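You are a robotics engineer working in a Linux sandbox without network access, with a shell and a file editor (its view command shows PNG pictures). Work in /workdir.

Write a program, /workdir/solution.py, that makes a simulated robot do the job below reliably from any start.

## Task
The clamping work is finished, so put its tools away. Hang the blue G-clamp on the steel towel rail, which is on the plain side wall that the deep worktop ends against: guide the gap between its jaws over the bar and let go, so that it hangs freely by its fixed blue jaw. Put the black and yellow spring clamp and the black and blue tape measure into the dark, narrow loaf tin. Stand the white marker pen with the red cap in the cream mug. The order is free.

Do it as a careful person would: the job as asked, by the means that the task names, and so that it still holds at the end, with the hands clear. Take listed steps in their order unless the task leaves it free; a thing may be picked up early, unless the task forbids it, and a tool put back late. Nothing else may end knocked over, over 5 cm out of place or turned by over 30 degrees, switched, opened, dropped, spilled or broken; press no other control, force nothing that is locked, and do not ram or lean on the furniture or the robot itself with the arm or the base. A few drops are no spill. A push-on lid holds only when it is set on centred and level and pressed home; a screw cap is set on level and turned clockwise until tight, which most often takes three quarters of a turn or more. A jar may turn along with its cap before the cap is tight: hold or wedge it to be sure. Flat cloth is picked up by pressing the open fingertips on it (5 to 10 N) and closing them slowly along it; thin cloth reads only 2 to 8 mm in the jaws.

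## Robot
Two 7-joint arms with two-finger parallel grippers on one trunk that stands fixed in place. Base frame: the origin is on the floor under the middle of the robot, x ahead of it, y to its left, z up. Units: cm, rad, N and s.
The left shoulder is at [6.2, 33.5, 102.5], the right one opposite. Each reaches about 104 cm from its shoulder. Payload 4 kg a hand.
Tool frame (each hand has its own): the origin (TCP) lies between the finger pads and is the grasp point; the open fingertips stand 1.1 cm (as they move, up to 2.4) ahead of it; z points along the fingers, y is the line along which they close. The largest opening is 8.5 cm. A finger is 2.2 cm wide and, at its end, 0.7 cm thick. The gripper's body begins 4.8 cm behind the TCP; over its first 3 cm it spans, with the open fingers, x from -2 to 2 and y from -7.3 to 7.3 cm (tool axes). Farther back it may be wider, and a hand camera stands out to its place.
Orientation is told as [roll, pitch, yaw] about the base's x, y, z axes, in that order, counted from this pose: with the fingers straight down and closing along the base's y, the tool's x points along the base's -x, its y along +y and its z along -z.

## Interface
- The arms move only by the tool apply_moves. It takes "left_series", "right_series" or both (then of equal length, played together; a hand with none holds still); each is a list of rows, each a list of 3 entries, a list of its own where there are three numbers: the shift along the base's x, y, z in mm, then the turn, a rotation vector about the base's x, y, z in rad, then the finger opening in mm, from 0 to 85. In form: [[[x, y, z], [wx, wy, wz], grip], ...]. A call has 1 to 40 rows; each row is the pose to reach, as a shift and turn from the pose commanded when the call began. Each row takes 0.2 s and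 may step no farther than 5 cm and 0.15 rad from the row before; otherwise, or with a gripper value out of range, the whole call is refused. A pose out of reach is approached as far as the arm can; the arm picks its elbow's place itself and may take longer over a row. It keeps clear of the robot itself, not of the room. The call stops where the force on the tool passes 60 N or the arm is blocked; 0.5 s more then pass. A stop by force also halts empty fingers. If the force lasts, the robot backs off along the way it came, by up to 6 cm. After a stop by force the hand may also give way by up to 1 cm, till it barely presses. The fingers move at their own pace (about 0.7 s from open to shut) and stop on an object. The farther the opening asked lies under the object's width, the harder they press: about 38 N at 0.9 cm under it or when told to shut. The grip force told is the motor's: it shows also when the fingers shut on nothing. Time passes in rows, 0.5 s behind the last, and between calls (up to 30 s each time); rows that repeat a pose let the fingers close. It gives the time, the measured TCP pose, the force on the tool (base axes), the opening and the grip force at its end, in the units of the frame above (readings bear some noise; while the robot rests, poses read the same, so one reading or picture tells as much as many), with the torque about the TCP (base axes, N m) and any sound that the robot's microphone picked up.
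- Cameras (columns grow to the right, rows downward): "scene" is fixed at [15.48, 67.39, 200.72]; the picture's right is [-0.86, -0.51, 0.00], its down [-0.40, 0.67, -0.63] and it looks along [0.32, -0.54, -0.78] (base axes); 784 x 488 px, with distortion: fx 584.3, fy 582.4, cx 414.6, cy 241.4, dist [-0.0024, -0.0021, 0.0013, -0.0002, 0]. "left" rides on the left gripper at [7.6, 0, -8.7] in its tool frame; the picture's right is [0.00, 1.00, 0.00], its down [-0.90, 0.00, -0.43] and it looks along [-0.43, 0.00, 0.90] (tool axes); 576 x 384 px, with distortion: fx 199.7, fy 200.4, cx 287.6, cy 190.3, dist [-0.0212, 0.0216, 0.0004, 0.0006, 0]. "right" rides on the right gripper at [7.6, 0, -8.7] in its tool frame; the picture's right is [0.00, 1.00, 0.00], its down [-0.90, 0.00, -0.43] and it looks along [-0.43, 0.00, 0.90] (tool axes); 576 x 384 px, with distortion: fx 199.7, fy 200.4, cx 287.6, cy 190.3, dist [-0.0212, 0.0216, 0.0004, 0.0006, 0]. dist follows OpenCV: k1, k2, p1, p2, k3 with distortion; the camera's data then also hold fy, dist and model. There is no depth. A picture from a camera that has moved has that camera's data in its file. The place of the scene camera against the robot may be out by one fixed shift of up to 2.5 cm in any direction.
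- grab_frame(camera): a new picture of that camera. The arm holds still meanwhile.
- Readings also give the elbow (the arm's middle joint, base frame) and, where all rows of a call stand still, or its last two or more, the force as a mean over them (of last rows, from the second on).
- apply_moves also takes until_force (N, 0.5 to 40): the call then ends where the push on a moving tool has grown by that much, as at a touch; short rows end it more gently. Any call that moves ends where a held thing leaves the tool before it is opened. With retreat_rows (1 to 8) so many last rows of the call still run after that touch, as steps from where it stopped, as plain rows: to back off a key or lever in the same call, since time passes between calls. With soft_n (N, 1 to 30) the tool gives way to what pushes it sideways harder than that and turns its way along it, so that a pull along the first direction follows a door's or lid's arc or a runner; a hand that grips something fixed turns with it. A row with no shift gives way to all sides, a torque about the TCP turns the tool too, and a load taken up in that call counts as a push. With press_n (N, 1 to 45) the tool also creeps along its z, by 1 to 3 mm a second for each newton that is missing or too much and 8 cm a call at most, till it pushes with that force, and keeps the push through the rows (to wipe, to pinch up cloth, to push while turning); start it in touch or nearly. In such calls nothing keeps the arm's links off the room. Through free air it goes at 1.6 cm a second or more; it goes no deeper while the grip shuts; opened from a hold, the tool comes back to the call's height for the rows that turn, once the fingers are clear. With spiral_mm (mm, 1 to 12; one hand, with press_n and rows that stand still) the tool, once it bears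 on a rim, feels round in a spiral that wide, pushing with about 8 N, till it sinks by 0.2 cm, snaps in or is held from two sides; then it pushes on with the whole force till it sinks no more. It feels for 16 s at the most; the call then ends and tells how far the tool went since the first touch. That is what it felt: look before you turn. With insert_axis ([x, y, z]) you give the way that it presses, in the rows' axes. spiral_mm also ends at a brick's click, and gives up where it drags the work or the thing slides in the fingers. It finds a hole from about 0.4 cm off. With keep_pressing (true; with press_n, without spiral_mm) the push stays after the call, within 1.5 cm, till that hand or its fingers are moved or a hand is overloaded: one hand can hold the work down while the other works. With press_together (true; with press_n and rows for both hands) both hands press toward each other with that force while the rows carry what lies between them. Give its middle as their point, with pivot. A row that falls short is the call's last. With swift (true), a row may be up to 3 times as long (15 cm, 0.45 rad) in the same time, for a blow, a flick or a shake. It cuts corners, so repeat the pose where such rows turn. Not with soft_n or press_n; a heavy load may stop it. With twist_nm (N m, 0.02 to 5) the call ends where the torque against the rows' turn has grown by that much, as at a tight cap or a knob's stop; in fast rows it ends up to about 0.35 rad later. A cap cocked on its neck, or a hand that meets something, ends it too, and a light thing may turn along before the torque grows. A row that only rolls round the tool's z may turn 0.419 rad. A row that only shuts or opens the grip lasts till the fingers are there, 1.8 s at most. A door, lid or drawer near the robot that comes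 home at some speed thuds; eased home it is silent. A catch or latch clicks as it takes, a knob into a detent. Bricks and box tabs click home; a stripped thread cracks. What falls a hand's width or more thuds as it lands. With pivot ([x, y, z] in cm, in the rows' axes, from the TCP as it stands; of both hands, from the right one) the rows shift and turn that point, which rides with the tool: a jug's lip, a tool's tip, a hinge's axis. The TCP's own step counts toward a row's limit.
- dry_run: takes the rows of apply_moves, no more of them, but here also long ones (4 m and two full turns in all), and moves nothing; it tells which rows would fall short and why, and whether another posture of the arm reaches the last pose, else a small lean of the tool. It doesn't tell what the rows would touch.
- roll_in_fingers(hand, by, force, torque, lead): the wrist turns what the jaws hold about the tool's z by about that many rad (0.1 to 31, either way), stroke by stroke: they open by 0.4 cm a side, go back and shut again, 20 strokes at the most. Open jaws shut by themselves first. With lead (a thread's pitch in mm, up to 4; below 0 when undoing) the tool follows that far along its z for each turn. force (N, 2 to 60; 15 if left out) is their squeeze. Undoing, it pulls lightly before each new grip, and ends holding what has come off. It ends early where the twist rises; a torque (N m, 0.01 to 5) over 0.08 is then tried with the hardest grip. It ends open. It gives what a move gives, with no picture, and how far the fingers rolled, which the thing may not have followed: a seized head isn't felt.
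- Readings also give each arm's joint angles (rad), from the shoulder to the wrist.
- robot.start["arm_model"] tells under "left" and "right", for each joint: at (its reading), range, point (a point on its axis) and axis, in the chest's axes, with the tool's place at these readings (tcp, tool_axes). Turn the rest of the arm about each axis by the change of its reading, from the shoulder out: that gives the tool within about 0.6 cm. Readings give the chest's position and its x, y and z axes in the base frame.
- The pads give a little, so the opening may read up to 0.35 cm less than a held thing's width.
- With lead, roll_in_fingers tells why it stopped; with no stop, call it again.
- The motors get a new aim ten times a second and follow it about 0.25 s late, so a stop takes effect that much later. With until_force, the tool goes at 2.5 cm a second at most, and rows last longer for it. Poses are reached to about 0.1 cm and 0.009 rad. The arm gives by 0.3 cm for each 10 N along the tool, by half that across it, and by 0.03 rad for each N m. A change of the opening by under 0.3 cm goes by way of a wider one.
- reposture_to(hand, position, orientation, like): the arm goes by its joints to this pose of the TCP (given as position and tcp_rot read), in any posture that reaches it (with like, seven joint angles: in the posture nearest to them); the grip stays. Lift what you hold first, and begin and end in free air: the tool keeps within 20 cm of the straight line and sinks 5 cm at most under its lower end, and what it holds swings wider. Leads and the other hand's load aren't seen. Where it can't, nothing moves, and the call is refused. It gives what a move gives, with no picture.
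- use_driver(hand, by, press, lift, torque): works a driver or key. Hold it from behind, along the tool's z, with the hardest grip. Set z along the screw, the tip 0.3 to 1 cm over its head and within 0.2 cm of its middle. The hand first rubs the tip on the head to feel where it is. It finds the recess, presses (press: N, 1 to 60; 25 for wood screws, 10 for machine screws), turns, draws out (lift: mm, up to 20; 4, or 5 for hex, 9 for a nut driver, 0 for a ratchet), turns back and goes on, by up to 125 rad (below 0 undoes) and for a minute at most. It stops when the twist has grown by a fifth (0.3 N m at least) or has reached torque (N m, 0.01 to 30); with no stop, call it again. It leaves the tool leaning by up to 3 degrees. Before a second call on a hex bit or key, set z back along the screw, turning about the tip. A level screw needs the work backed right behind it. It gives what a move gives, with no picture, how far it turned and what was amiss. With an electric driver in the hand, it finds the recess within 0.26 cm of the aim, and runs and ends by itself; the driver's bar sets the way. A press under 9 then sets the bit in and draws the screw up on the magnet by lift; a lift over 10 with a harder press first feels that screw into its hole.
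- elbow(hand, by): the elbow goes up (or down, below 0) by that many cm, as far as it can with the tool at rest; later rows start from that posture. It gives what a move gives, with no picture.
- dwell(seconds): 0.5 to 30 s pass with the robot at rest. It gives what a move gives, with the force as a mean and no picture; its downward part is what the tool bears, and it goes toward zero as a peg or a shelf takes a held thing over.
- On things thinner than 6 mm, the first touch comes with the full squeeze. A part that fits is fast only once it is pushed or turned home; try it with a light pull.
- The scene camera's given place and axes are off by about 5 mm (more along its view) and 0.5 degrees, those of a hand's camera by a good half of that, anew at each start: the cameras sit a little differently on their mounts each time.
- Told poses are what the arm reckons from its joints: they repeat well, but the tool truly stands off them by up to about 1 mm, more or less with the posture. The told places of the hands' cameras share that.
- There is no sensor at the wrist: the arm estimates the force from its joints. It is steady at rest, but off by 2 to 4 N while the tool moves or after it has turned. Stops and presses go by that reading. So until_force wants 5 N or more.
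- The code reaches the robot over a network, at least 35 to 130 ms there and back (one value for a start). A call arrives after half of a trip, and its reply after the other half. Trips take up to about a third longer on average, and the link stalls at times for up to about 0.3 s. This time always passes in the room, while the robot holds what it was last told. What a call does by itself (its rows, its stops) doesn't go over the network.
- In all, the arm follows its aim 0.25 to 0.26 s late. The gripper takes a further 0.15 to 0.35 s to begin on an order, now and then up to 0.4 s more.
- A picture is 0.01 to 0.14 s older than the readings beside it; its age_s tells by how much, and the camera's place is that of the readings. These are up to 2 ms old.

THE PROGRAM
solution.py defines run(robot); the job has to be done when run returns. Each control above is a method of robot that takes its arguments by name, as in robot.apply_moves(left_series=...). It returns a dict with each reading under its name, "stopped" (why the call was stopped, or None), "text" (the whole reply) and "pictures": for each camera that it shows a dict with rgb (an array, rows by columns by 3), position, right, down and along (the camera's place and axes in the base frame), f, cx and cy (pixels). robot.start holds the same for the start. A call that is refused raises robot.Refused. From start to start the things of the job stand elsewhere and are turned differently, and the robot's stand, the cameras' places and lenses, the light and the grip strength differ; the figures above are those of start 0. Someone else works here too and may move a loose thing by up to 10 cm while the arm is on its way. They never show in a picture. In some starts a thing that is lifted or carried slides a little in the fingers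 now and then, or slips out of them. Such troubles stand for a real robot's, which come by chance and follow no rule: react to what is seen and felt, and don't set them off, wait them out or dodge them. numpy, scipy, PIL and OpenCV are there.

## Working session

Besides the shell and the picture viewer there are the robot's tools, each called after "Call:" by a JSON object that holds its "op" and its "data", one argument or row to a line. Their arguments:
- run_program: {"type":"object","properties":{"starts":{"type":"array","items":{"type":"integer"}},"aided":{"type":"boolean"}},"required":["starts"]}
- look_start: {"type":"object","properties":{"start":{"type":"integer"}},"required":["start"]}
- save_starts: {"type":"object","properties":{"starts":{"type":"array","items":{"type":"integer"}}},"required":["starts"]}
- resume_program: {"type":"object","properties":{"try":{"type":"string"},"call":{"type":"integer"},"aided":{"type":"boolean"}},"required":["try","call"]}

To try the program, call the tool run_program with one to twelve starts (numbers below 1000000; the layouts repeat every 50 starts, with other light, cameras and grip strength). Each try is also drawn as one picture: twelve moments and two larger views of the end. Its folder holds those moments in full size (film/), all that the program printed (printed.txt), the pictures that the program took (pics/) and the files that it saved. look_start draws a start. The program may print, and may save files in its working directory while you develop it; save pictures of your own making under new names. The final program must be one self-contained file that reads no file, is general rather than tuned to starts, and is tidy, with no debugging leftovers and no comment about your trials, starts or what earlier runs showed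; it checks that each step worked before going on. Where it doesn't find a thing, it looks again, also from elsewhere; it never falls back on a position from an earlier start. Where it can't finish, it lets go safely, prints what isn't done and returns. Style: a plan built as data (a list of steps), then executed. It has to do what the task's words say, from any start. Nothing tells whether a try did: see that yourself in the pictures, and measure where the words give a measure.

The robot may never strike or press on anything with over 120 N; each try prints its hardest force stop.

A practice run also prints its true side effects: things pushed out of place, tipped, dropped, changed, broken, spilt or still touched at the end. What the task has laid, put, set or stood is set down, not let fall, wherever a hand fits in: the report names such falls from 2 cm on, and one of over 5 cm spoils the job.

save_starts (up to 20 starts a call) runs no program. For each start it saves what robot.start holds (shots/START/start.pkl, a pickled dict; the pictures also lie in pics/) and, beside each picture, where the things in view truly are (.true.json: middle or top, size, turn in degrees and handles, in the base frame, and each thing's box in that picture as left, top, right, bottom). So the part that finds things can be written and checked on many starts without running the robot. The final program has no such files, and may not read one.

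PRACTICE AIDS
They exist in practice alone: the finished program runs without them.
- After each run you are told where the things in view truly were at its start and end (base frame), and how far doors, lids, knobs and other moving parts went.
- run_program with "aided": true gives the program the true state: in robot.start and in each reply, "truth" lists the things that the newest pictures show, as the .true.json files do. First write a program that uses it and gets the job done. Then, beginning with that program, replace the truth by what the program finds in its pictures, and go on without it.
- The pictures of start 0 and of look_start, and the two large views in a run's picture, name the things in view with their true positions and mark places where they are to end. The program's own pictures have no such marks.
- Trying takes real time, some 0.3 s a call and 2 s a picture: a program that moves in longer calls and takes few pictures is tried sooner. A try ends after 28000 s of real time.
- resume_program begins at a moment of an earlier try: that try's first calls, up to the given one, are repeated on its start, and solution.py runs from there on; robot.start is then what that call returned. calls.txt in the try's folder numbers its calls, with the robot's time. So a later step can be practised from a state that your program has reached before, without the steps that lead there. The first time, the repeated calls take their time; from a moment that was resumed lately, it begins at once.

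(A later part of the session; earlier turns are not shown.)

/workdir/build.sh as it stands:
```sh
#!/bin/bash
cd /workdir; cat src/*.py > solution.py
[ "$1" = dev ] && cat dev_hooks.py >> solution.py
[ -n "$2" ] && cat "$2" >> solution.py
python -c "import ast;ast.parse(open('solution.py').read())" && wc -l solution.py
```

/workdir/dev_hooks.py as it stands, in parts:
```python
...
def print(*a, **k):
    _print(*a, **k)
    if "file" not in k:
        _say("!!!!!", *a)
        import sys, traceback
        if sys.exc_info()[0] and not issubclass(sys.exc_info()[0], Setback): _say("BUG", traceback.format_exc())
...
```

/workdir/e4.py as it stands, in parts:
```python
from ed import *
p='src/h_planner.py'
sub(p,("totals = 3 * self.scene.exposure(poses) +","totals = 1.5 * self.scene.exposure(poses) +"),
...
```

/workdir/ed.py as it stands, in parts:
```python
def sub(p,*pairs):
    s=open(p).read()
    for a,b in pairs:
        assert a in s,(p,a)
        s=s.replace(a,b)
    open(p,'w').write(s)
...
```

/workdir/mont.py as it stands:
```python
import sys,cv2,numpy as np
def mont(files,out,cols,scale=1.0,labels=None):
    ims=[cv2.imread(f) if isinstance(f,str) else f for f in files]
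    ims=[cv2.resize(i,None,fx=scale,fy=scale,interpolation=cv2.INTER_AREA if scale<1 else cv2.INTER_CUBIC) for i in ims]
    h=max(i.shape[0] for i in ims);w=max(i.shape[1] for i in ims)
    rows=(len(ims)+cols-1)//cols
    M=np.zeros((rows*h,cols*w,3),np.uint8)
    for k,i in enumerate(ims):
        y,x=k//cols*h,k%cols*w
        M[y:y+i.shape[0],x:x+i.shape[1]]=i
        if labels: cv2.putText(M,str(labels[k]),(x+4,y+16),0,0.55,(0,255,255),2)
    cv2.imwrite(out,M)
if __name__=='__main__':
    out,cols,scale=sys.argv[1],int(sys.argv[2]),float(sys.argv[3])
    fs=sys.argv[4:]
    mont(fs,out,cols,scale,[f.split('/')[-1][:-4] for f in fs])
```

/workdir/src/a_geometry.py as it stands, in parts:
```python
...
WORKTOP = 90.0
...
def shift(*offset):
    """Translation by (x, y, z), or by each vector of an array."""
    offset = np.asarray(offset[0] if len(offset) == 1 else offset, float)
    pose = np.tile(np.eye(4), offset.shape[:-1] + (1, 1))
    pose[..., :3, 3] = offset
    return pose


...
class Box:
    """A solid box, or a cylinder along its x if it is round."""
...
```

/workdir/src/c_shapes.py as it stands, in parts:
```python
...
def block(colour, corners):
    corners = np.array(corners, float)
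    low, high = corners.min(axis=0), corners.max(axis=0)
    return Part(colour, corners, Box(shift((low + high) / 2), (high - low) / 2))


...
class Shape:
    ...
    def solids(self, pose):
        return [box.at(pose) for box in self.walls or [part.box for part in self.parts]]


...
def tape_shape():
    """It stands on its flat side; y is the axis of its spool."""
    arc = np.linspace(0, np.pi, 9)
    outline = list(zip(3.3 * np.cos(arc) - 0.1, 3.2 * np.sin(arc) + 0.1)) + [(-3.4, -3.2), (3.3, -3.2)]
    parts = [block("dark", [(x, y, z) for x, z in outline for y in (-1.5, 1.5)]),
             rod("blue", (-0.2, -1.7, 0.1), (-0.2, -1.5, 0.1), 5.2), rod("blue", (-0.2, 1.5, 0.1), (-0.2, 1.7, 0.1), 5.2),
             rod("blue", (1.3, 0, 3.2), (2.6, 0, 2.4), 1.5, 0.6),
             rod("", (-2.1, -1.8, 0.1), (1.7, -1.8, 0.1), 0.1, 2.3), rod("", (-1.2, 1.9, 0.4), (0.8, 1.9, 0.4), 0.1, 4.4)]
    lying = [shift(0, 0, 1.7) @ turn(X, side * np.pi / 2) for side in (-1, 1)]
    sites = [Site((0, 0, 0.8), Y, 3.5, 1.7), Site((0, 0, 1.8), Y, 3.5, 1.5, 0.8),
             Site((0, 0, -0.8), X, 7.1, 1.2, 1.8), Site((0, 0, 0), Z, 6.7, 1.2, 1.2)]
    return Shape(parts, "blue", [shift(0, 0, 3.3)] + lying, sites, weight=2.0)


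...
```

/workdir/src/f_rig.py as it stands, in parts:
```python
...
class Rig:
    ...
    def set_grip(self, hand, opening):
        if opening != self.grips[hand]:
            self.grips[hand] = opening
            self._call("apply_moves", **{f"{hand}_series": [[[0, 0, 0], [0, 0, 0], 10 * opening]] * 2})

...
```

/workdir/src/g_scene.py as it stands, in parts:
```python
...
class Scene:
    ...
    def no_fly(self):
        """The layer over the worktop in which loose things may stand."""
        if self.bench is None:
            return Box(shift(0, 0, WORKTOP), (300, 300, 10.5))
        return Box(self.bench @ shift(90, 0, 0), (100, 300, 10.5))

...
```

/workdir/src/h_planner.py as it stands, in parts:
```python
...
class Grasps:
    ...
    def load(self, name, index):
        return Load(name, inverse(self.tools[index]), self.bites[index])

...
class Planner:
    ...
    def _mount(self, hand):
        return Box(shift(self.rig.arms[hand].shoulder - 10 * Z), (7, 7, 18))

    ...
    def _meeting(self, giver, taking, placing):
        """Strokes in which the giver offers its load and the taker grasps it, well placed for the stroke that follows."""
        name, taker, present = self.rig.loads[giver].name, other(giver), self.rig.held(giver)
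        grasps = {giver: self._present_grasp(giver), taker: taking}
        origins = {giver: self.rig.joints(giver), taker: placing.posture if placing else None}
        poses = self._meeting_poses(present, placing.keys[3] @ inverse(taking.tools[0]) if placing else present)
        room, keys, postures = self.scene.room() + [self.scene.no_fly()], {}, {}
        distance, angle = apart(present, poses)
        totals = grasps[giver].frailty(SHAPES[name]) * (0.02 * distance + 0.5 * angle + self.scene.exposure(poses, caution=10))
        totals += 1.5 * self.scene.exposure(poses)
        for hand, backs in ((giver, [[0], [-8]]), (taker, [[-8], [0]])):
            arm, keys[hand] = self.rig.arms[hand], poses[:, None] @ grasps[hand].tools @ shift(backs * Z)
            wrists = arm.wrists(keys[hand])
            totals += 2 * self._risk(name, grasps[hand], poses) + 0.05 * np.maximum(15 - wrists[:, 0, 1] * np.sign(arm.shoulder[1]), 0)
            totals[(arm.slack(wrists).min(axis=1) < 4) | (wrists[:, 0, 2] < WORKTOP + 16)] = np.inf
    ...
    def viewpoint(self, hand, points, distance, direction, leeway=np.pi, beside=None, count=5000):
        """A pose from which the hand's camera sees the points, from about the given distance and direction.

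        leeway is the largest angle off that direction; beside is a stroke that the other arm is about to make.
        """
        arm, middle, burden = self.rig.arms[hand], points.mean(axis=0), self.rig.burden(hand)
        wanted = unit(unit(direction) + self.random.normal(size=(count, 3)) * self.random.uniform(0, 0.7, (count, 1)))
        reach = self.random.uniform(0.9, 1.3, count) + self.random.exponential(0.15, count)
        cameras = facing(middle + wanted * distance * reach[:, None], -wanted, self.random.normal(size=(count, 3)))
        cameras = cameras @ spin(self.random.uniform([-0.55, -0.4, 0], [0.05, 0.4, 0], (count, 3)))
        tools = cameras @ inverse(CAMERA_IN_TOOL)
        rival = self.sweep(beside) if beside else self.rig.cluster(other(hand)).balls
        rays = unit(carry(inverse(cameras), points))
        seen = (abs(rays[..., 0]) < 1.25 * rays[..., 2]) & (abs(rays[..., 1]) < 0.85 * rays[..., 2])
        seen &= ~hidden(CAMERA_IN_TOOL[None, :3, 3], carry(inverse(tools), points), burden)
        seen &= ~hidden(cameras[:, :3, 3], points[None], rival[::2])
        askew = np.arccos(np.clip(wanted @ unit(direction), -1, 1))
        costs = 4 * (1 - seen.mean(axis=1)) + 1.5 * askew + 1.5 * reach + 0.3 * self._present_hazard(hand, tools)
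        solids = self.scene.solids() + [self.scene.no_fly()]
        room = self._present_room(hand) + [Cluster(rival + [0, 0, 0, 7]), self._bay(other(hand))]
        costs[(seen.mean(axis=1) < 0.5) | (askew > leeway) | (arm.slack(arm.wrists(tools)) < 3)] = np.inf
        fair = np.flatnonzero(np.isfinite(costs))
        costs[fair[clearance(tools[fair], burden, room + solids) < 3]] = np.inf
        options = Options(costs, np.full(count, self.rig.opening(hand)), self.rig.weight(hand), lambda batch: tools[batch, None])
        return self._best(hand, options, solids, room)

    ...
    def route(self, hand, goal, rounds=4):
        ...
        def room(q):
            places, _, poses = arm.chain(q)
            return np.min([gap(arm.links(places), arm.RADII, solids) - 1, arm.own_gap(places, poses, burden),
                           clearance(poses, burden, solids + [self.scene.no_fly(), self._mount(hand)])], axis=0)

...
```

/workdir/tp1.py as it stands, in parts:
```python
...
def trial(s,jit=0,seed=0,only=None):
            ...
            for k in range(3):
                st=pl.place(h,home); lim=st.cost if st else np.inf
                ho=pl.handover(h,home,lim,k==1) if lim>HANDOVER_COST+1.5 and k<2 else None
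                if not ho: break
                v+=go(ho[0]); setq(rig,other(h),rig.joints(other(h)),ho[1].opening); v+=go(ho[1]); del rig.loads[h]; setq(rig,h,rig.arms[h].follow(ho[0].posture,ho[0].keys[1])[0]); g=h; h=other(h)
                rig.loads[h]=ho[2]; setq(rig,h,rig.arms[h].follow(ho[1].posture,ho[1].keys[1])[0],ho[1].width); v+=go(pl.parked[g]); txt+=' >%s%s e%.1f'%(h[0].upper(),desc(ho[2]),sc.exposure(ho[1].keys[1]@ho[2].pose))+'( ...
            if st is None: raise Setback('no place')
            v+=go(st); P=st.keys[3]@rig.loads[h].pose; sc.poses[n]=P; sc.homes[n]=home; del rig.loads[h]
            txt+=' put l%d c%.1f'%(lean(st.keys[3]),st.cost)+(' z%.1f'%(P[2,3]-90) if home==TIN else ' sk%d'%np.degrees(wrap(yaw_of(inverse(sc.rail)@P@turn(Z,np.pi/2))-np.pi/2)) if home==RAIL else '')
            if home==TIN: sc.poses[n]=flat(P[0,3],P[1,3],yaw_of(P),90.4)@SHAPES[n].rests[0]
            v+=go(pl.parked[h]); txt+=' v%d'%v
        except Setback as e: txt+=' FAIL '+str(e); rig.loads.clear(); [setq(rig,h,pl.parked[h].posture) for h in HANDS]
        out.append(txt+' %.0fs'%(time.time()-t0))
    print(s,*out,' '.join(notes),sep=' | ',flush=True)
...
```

View /workdir/view/a.png

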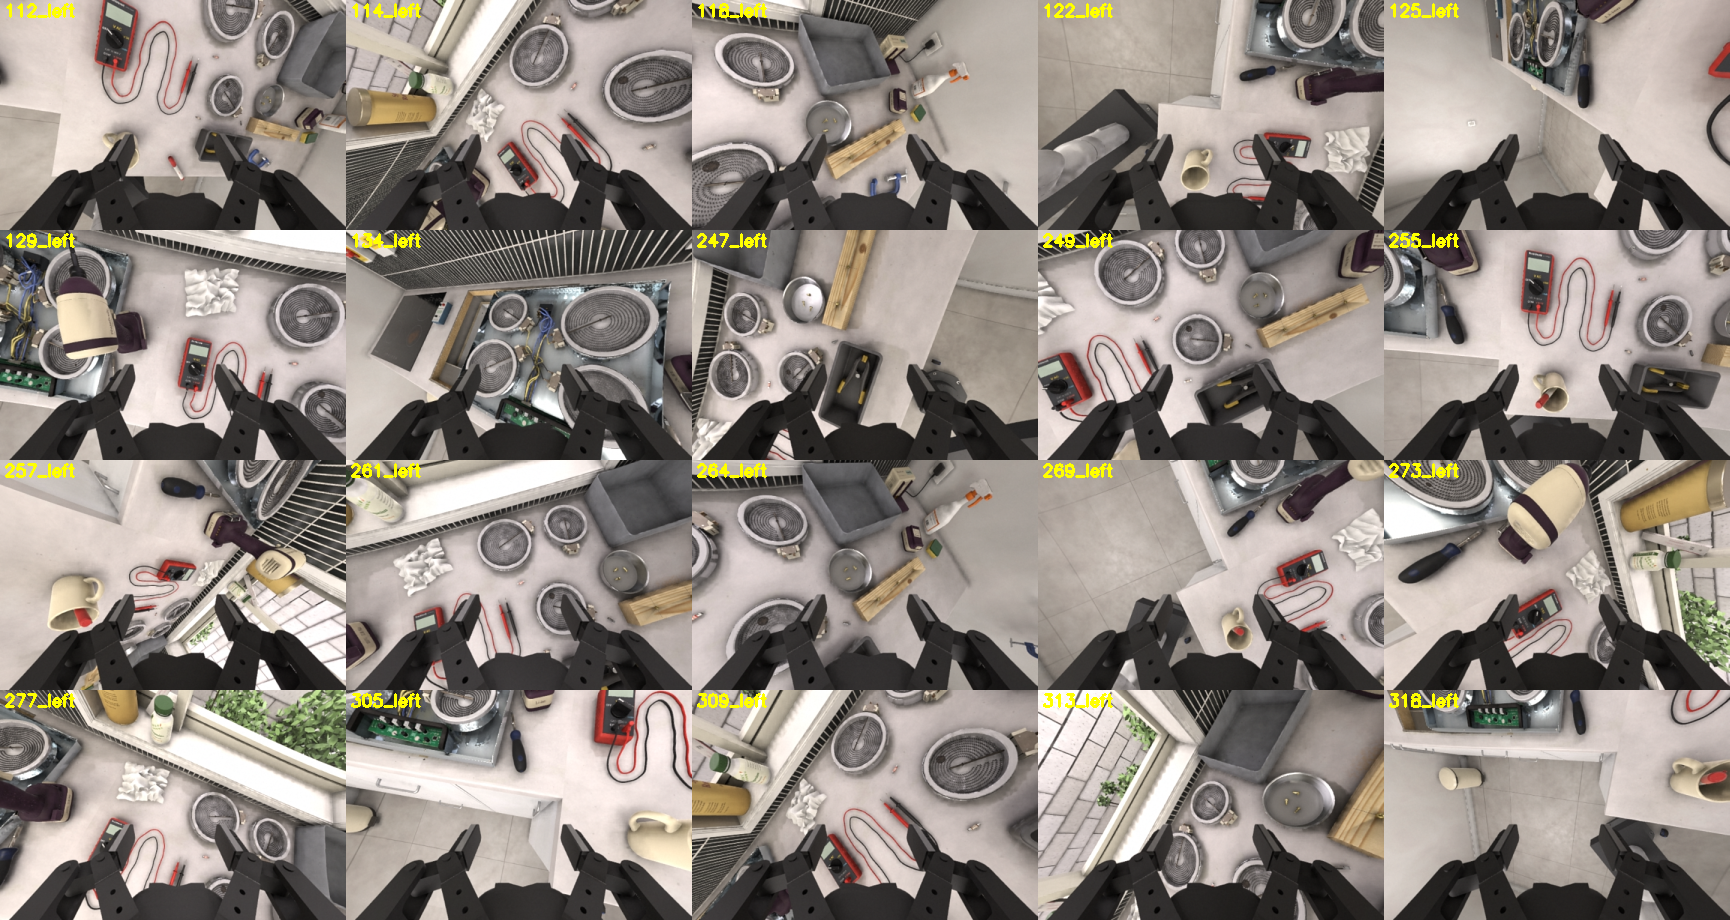

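```bash
cd /workdir && p=runs/037_start337/pics; python mont.py view/a.png 4 0.75 $p/{112,122,255,269,302,322,324,327}_left.png; tail -22 runs/037_start337/calls.txt | tr '\n' ';'; cat runs/037_start337/printed.txt | tail; python - <<'EOF'
import json,glob
seen={}
for f in sorted(glob.glob('/workdir/shots/*/**/*.true.json',recursive=True)):
    d=json.load(open(f)); 
    items=d if isinstance(d,list) else d.get('things',d)
    for it in (items if isinstance(items,list) else items.values()):
        if isinstance(it,dict): seen.setdefault(it.get('name'),it)
for k,v in seen.items(): print(k,{a:b for a,b in v.items() if a in('middle','top','size')})
EOF
```

```text
269 621.9 s grab_frame;270 622.3 s grab_frame;271 629.0 s reposture_to;272 630.6 s reposture_to;273 630.7 s grab_frame;274 631.2 s grab_frame;275 637.6 s reposture_to;276 639.5 s reposture_to;277 641.9 s reposture_to;278 642.0 s grab_frame;279 646.5 s grab_frame;280 651.9 s reposture_to;281 653.7 s reposture_to;282 653.8 s grab_frame;283 658.2 s reposture_to;284 658.3 s grab_frame;285 662.6 s reposture_to;286 664.3 s reposture_to;287 664.4 s grab_frame;288 667.0 s reposture_to;289 668.9 s reposture_to;290 671.5 s reposture_to;put the tape measure into the loaf tin: the tape measure left the fingers
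put the tape measure into the loaf tin: the tape measure was not found
stand the marker pen in the mug: the marker pen is no longer where it was
put the tape measure into the loaf tin: the tape measure was not found
put the tape measure into the loaf tin: the tape measure was not found
Not done: put the tape measure into the loaf tin
spring clamp {'size': [15.2, 4.3, 2.3]}
loaf tin {'size': [25.0, 13.0, 7.0]}
tape measure {'size': [7.2, 3.2, 6.7]}
marker pen {'size': [13.5, 2.0, 1.8]}
mug {'top': [88.0, 42.0, 90.7], 'size': [5.1, 5.1]}
g clamp {'size': [19.4, 9.9, 2.7]}
towel rail {'top': [35.0, -57.5, 110.7], 'size': [1.6, 34.0]}
flat bit {'size': [0.7, 0.6, 2.4]}
13 amp fuse {'size': [0.6, 0.6, 2.5]}
left batten screw {'size': [1.0, 1.0, 3.1]}
scorched heating element {'size': [20.0, 16.5, 2.9]}
support batten {'size': [36.0, 6.8, 4.4]}
```

View /workdir/view/a.png

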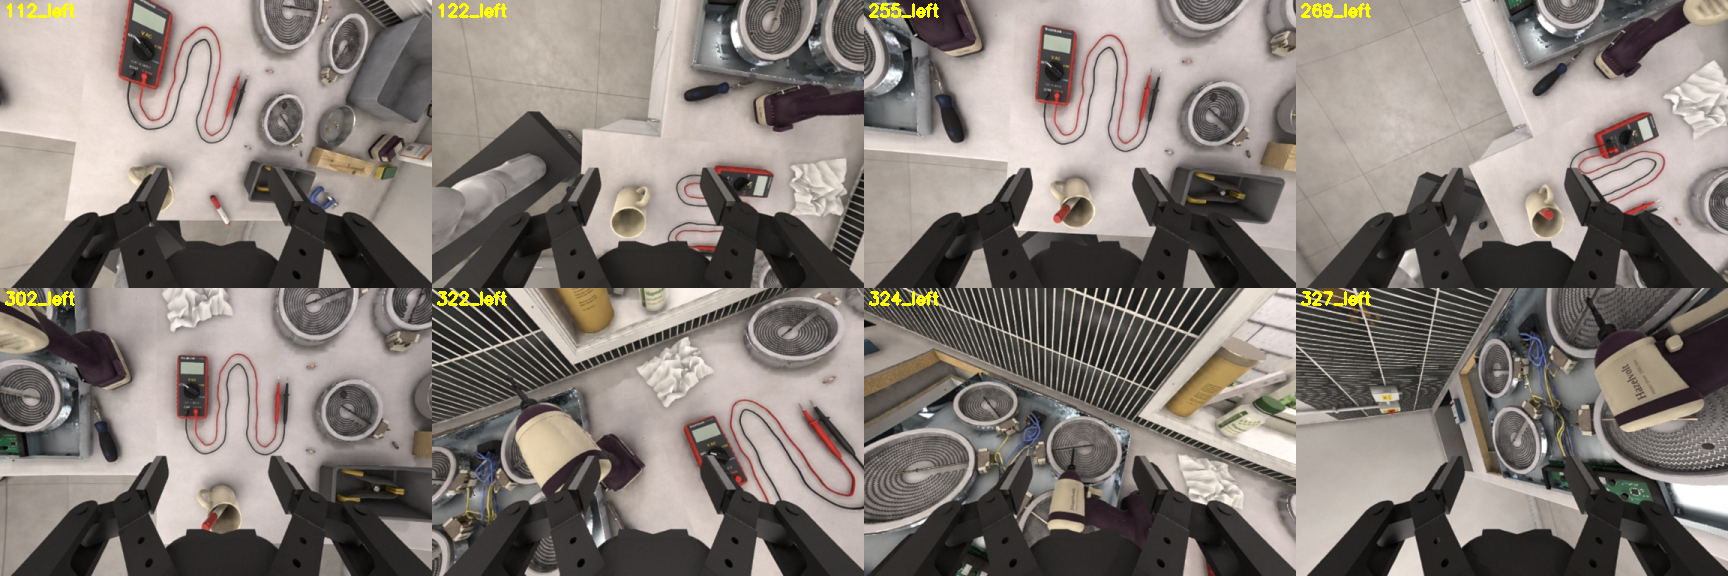

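```bash
cd /workdir && p=runs/037_start331/pics; ls $p | grep png | tr '\n' ' '; echo; sed -n 52,130p runs/037_start331/calls.txt | sed 's/apply_moves/am/;s/reposture_to/re/;s/grab_frame/GF/' | tr '\n' ';'
```

```text
000_left.png 000_right.png 000_scene.png 001_scene.png 007_scene.png 010_right.png 013_right.png 017_right.png 021_left.png 026_right.png 030_left.png 038_left.png 042_left.png 049_left.png 056_left.png 057_right.png 062_left.png 063_right.png 069_left.png 074_left.png 078_left.png 084_left.png 090_left.png 091_right.png 101_right.png 104_left.png 109_left.png 110_right.png 120_right.png 123_left.png 128_left.png 129_right.png 136_left.png 137_right.png 142_left.png 147_left.png 150_left.png 156_left.png 165_left.png 166_right.png 173_left.png 174_right.png 179_left.png 188_left.png 191_left.png 203_left.png 210_right.png 213_right.png 219_right.png 233_left.png 234_right.png 247_right.png 
52 134.5 s re;53 134.6 s GF;54 146.4 s re;55 149.5 s re;56 151.9 s re;57 151.9 s GF;58 155.2 s am;59 158.6 s am;60 158.7 s GF;61 162.4 s am;62 164.0 s am;63 167.0 s am;64 168.8 s am;65 168.8 s GF;66 173.2 s re;67 174.9 s re;68 177.9 s re;69 180.0 s re;70 180.1 s GF;71 180.2 s GF;72 184.3 s am;73 186.5 s am;74 188.5 s am;75 192.0 s am;76 193.4 s dwell;77 195.6 s am;78 199.0 s re;79 199.1 s GF;80 201.7 s re;81 203.8 s re;82 203.9 s GF;83 207.1 s am;84 211.1 s re;85 214.2 s re;86 214.2 s GF;87 214.3 s GF;88 217.2 s am;89 219.4 s am;90 221.4 s am;91 224.9 s am;92 226.3 s dwell;93 228.5 s am;94 232.2 s re;95 232.2 s GF;96 236.4 s re;97 239.9 s re;98 240.0 s GF;99 243.1 s am;100 247.0 s re;101 249.6 s re;102 249.7 s GF;103 249.9 s GF;104 253.5 s am;105 255.7 s am;106 257.9 s am;107 261.3 s am;108 262.7 s dwell;109 262.8 s GF;110 262.9 s GF;111 264.5 s am;112 267.3 s am;113 268.7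 s am;114 271.0 s re;115 271.1 s GF;116 276.3 s re;117 279.0 s re;118 281.2 s re;119 281.4 s GF;120 284.9 s am;121 288.4 s am;122 288.4 s GF;123 291.9 s am;124 293.5 s am;125 296.1 s am;126 297.9 s am;127 298.0 s GF;128 303.6 s re;129 305.8 s re;130 308.2 s re;
```

```bash
cd /workdir && p=runs/037_start331/pics; python mont.py view/a.png 3 1.0 $p/{069_left,090_left,091_right,104_left,109_left,110_right,136_left,137_right,142_left}.png
```

```text
(no output)
```

View /workdir/view/a.png

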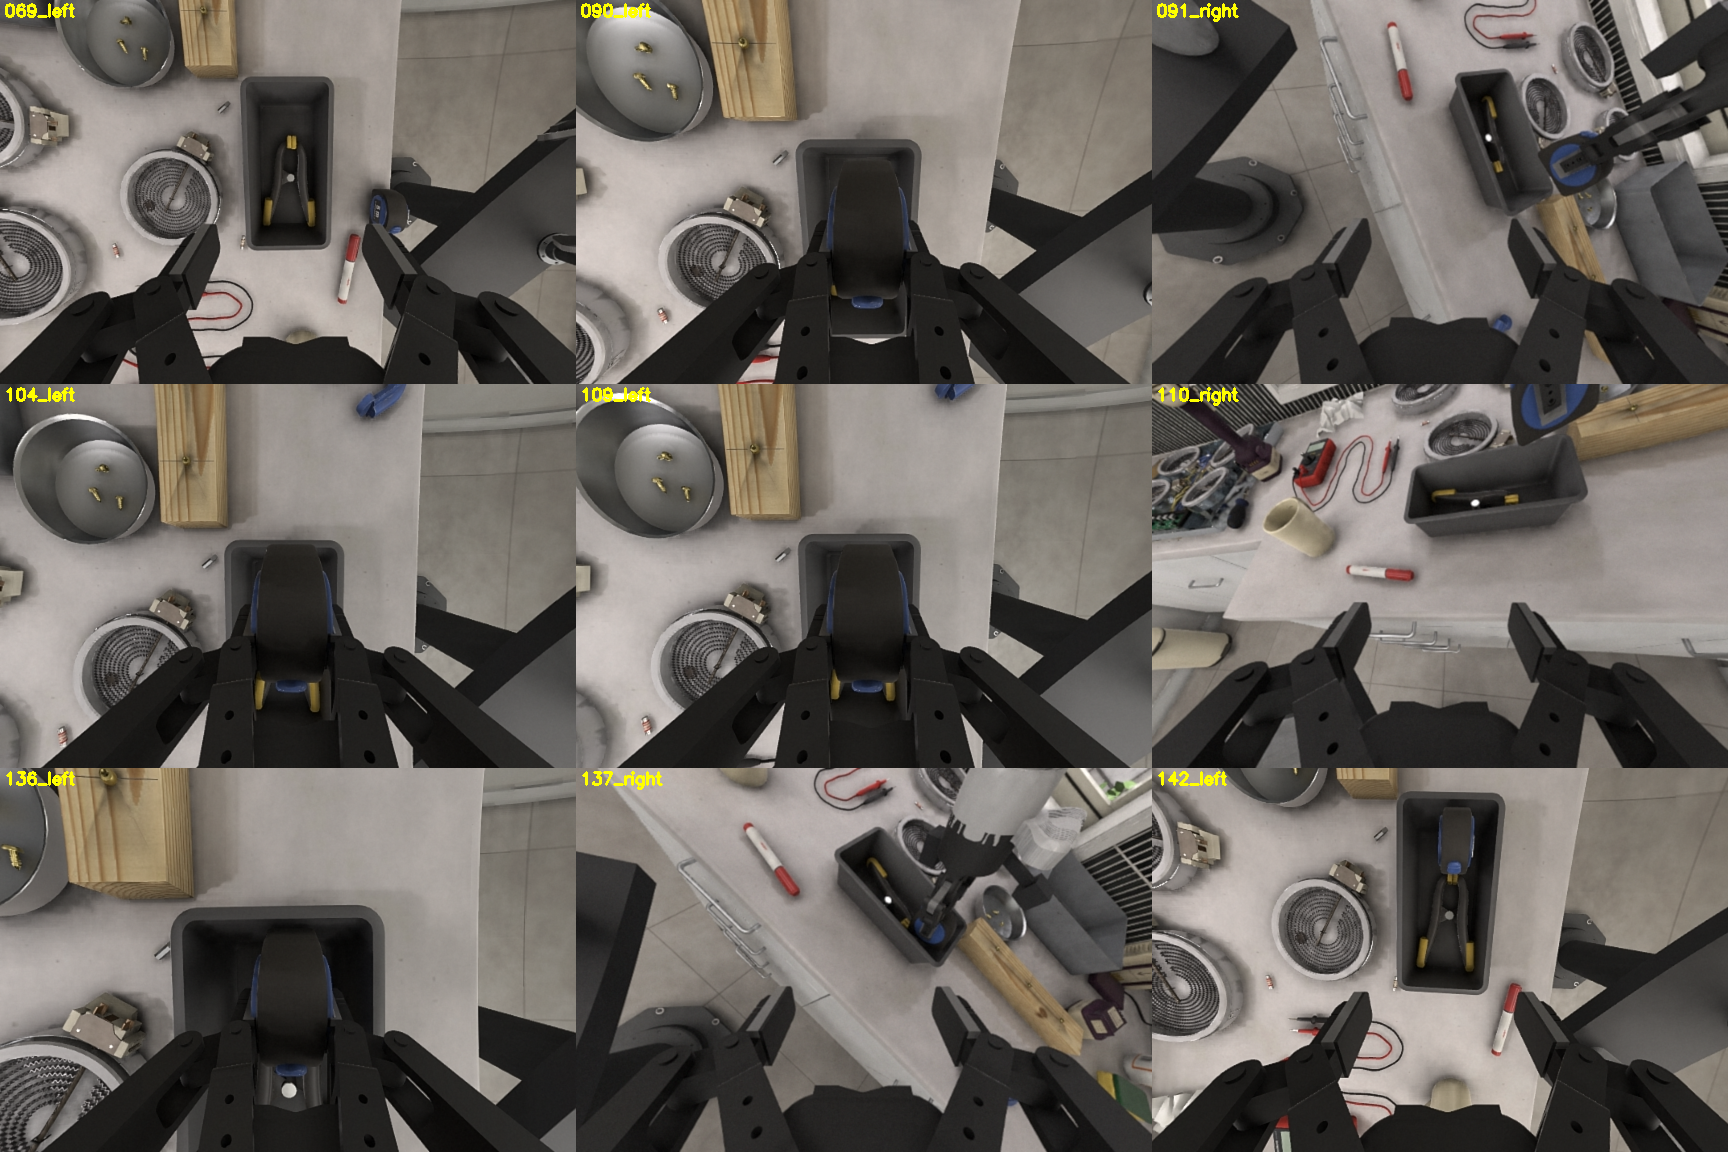

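```bash
cd /workdir && rm -rf src_037 && cp -r src src_037 && python - <<'EOF'
from ed import sub
sub("src/c_shapes.py", ('''    outline = list(zip(3.3 * np.cos(arc) - 0.1, 3.2 * np.sin(arc) + 0.1)) + [(-3.4, -3.2), (3.3, -3.2)]
    parts = [block("dark", [(x, y, z) for x, z in outline for y in (-1.5, 1.5)]),''',
'''    crown = [(x, y, z) for x, z in zip(3.3 * np.cos(arc) - 0.1, 3.2 * np.sin(arc) + 0.1) for y in (-1.5, 1.5)]
    base = [(x, y, -3.2) for x in np.linspace(-3.4, 3.3, 5) for y in (-1.5, 0, 1.5)]
    parts = [block("dark", crown + base),'''))
sub("src/g_scene.py", ('''        """The layer over the worktop in which loose things may stand."""
        if self.bench is None:
            return Box(shift(0, 0, WORKTOP), (300, 300, 10.5))
        return Box(self.bench @ shift(90, 0, 0), (100, 300, 10.5))''',
'''        """The layers over the worktop in which loose things may stand: low ones in front, tall ones at the back."""
        if self.bench is None:
            return [Box(shift(0, 0, WORKTOP), (300, 300, 10.5))]
        return [Box(self.bench @ shift(100 + depth, 0, 0), (100, 300, top)) for depth, top in ((-10, 10.5), (30, 27))]'''))
sub("src/h_planner.py", ('self.scene.room() + [self.scene.no_fly()]', 'self.scene.room() + self.scene.no_fly()'),
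 ('self.scene.solids() + [self.scene.no_fly()]', 'self.scene.solids() + self.scene.no_fly()'),
 ('solids + [self.scene.no_fly(), self._mount(hand)]', 'solids + self.scene.no_fly() + [self._mount(hand)]'))
EOF
grep -n no_fly src/*.py; awk 'length>120' src/*.py; sed -i "s/txt+=' put l%d c%.1f'%(lean(st.keys\[3\]),st.cost)+(' z%.1f'%(P\[2,3\]-90) if home==TIN/txt+=' put l%d c%.1f'%(lean(st.keys[3]),st.cost)+(' z%.1f x%.1f yaw%d'%(P[2,3]-90,(inverse(sc.poses[TIN])@P)[0,3],np.degrees(yaw_of(inverse(sc.poses[TIN])@P))) if home==TIN/" tp1.py; tail -5 tp1.py; cat g40.sh
(ONLY=sp,ta python tp1.py 31 26 17 21 37 0 5 9 > /tmp/a.txt 2>&1 &  ONLY=sp,ta python tp1.py 1 7 12 20 23 33 35 39 > /tmp/b.txt 2>&1; wait); cat /tmp/a.txt /tmp/b.txt
```

```text
src/g_scene.py:114:    def no_fly(self):
src/h_planner.py:532:        room, keys, postures = self.scene.room() + self.scene.no_fly(), {}, {}
src/h_planner.py:589:        solids = self.scene.solids() + self.scene.no_fly()
src/h_planner.py:617:                           clearance(poses, burden, solids + self.scene.no_fly() + [self._mount(hand)])], axis=0)
        out.append(txt+' %.0fs'%(time.time()-t0))
    print(s,*out,' '.join(notes),sep=' | ',flush=True)
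if __name__=='__main__':
    only=[n for n in SHAPES if n[:2] in os.environ.get('ONLY','')]
    for s in map(int,sys.argv[1:]): trial(s,only=only,jit=float(os.environ.get('JIT',0)),seed=s+100*int(os.environ.get('SEED',0)))
export OMP_NUM_THREADS=1 OPENBLAS_NUM_THREADS=1; (python tp1.py $(seq 0 2 39) > /tmp/a.txt 2>&1 & python tp1.py $(seq 1 2 39) > /tmp/b.txt 2>&1; wait); sort -n -s /tmp/a.txt /tmp/b.txt
31 | sp:L(-2.1,-3 y) l24 r0 c5.1 b1.10 put l31 c4.5 z3.3 x3.2 yaw0 v1 17s | ta:L(0.2,0 y) l12 r0 c2.2 b1.79 put l17 c2.0 z3.8 x-6.4 yaw90 v1 9s | 
26 | sp:L(-2.1,-3 y) l24 r0 c5.0 b1.10 put l33 c4.7 z3.2 x-2.4 yaw172 v1 12s | ta:L(0.0,0 y) l0 r0 c3.2 b1.50 put l24 c1.5 z3.9 x7.2 yaw90 v1 6s | 
17 | sp:L(-2.1,3 y) l24 r0 c5.3 b1.10 put l42 c4.7 z4.0 x2.4 yaw-176 v1 20s | ta:L(-0.0,1 x) l36 r0 c6.4 b1.32 put l27 c4.2 z5.9 x-3.2 yaw0 v1 34s | 
21 | sp:L(-2.1,-3 y) l12 r0 c5.2 b1.20 put l24 c4.6 z3.1 x-3.2 yaw174 v1 18s | ta:L(0.4,0 y) l38 r11 c5.1 b1.17 put l38 c2.0 z3.8 x6.4 yaw90 v1 30s | 
37 | sp:L(-2.2,-3 y) l36 r0 c5.0 b1.01 put l39 c4.1 z3.3 x3.2 yaw0 v1 18s | ta:L(-0.3,-0 y) l24 r0 c3.9 b1.61 put l27 c1.7 z3.8 x-6.4 yaw-90 v1 6s | 
0 | sp:L(-2.1,-3 y) l24 r0 c6.5 b1.10 put l40 c6.1 z3.9 x-2.4 yaw162 v1 11s | ta:L(-0.4,-0 y) l36 r0 c3.9 b1.57 put l42 c2.1 z3.9 x7.2 yaw-90 v1 5s | 
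5 | sp:L(-2.1,3 y) l12 r0 c5.2 b1.20 put l32 c5.0 z4.2 x2.4 yaw0 v1 13s | ta:L(0.2,0 y) l12 r0 c2.6 b1.79 put l12 c2.6 z5.0 x-7.2 yaw180 v1 6s | 
9 | sp:L(-2.1,-3 y) l12 r0 c5.1 b1.20 put l24 c4.7 z3.1 x-3.2 yaw174 v1 12s | ta:L(0.0,0 y) l0 r0 c2.1 b1.70 put l24 c1.3 z3.9 x6.4 yaw-90 v1 6s | 
1 | sp:L(-2.1,-3 y) l12 r0 c4.8 b1.20 put l24 c4.4 z3.1 x2.4 yaw174 v1 18s | ta:L(0.0,0 y) l0 r0 c3.0 b1.70 put l15 c2.6 z4.3 x-7.2 yaw90 v1 12s | 
7 | sp:L(-2.1,3 y) l24 r0 c5.4 b1.10 put l31 c4.5 z3.3 x-2.4 yaw0 v1 20s | ta:L(0.0,0 y) l0 r0 c3.9 b1.50 put l12 c2.0 z3.8 x7.2 yaw90 v1 6s | 
12 | sp:R(-2.1,-3 y) l24 r0 c5.3 b1.10 put l33 c4.6 z3.2 x-2.4 yaw172 v2 15s | ta:L(-0.4,-0 y) l25 r5 c3.1 b1.60 put l33 c2.3 z3.9 x7.2 yaw-90 v1 4s | 
20 | sp:L(-2.1,-3 y) l24 r0 c5.1 b1.10 put l33 c4.7 z3.2 x-2.4 yaw172 v1 11s | ta:L(-0.1,-0 y) l12 r0 c3.2 b1.59 put l27 c1.6 z3.9 x7.2 yaw-90 v1 6s | 
23 | sp:R(-2.1,-3 y) l24 r0 c4.6 b1.10 put l31 c3.9 z3.3 x2.4 yaw-179 v1 11s | ta:L(0.3,0 y) l24 r0 c3.2 b1.61 put l27 c1.8 z3.8 x-7.2 yaw90 v1 9s | 
33 | sp:L(-2.2,-3 y) l36 r0 c5.0 b1.01 put l39 c4.4 z3.3 x3.2 yaw0 v1 14s | ta:L(-0.5,-0 y) l36 r5 c3.5 b1.54 put l35 c2.8 z4.4 x-6.4 yaw-90 v2 8s | 
35 | sp:L(-2.1,-3 y) l24 r0 c5.0 b1.10 put l33 c4.7 z3.2 x-2.4 yaw172 v1 14s | ta:L(-0.2,-0 y) l12 r0 c2.6 b1.79 put l27 c1.8 z3.9 x7.2 yaw-90 v1 5s | 
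39 | sp:L(-2.1,-3 y) l12 r0 c5.1 b1.20 put l24 c4.7 z3.1 x-3.2 yaw174 v1 11s | ta:L(0.0,0 y) l0 r0 c2.2 b1.70 put l24 c1.2 z3.9 x6.4 yaw90 v1 5s | 
```

```bash
cd /workdir && cp solution.py /workdir/sol_037.txt && ./build.sh dev && cat tr.sh
```

```text
2665 solution.py
#!/bin/bash
# tr.sh run [from] [to]
grep -v "viewpoint\|  spot\| look #\|scan #" $( [ -d runs/$1 ] && echo runs/$1 || echo runs/$1*)/trace.txt | awk -v a=${2:-0} -v b=${3:-9999} '$1>=a && $1<=b' | cut -c1-200 | awk '/repost/{n++; last=$0; next} {if(n){print last, "x" n; n=0} print}' | sed 's/  */ /g; s/apply_/mv/'
```

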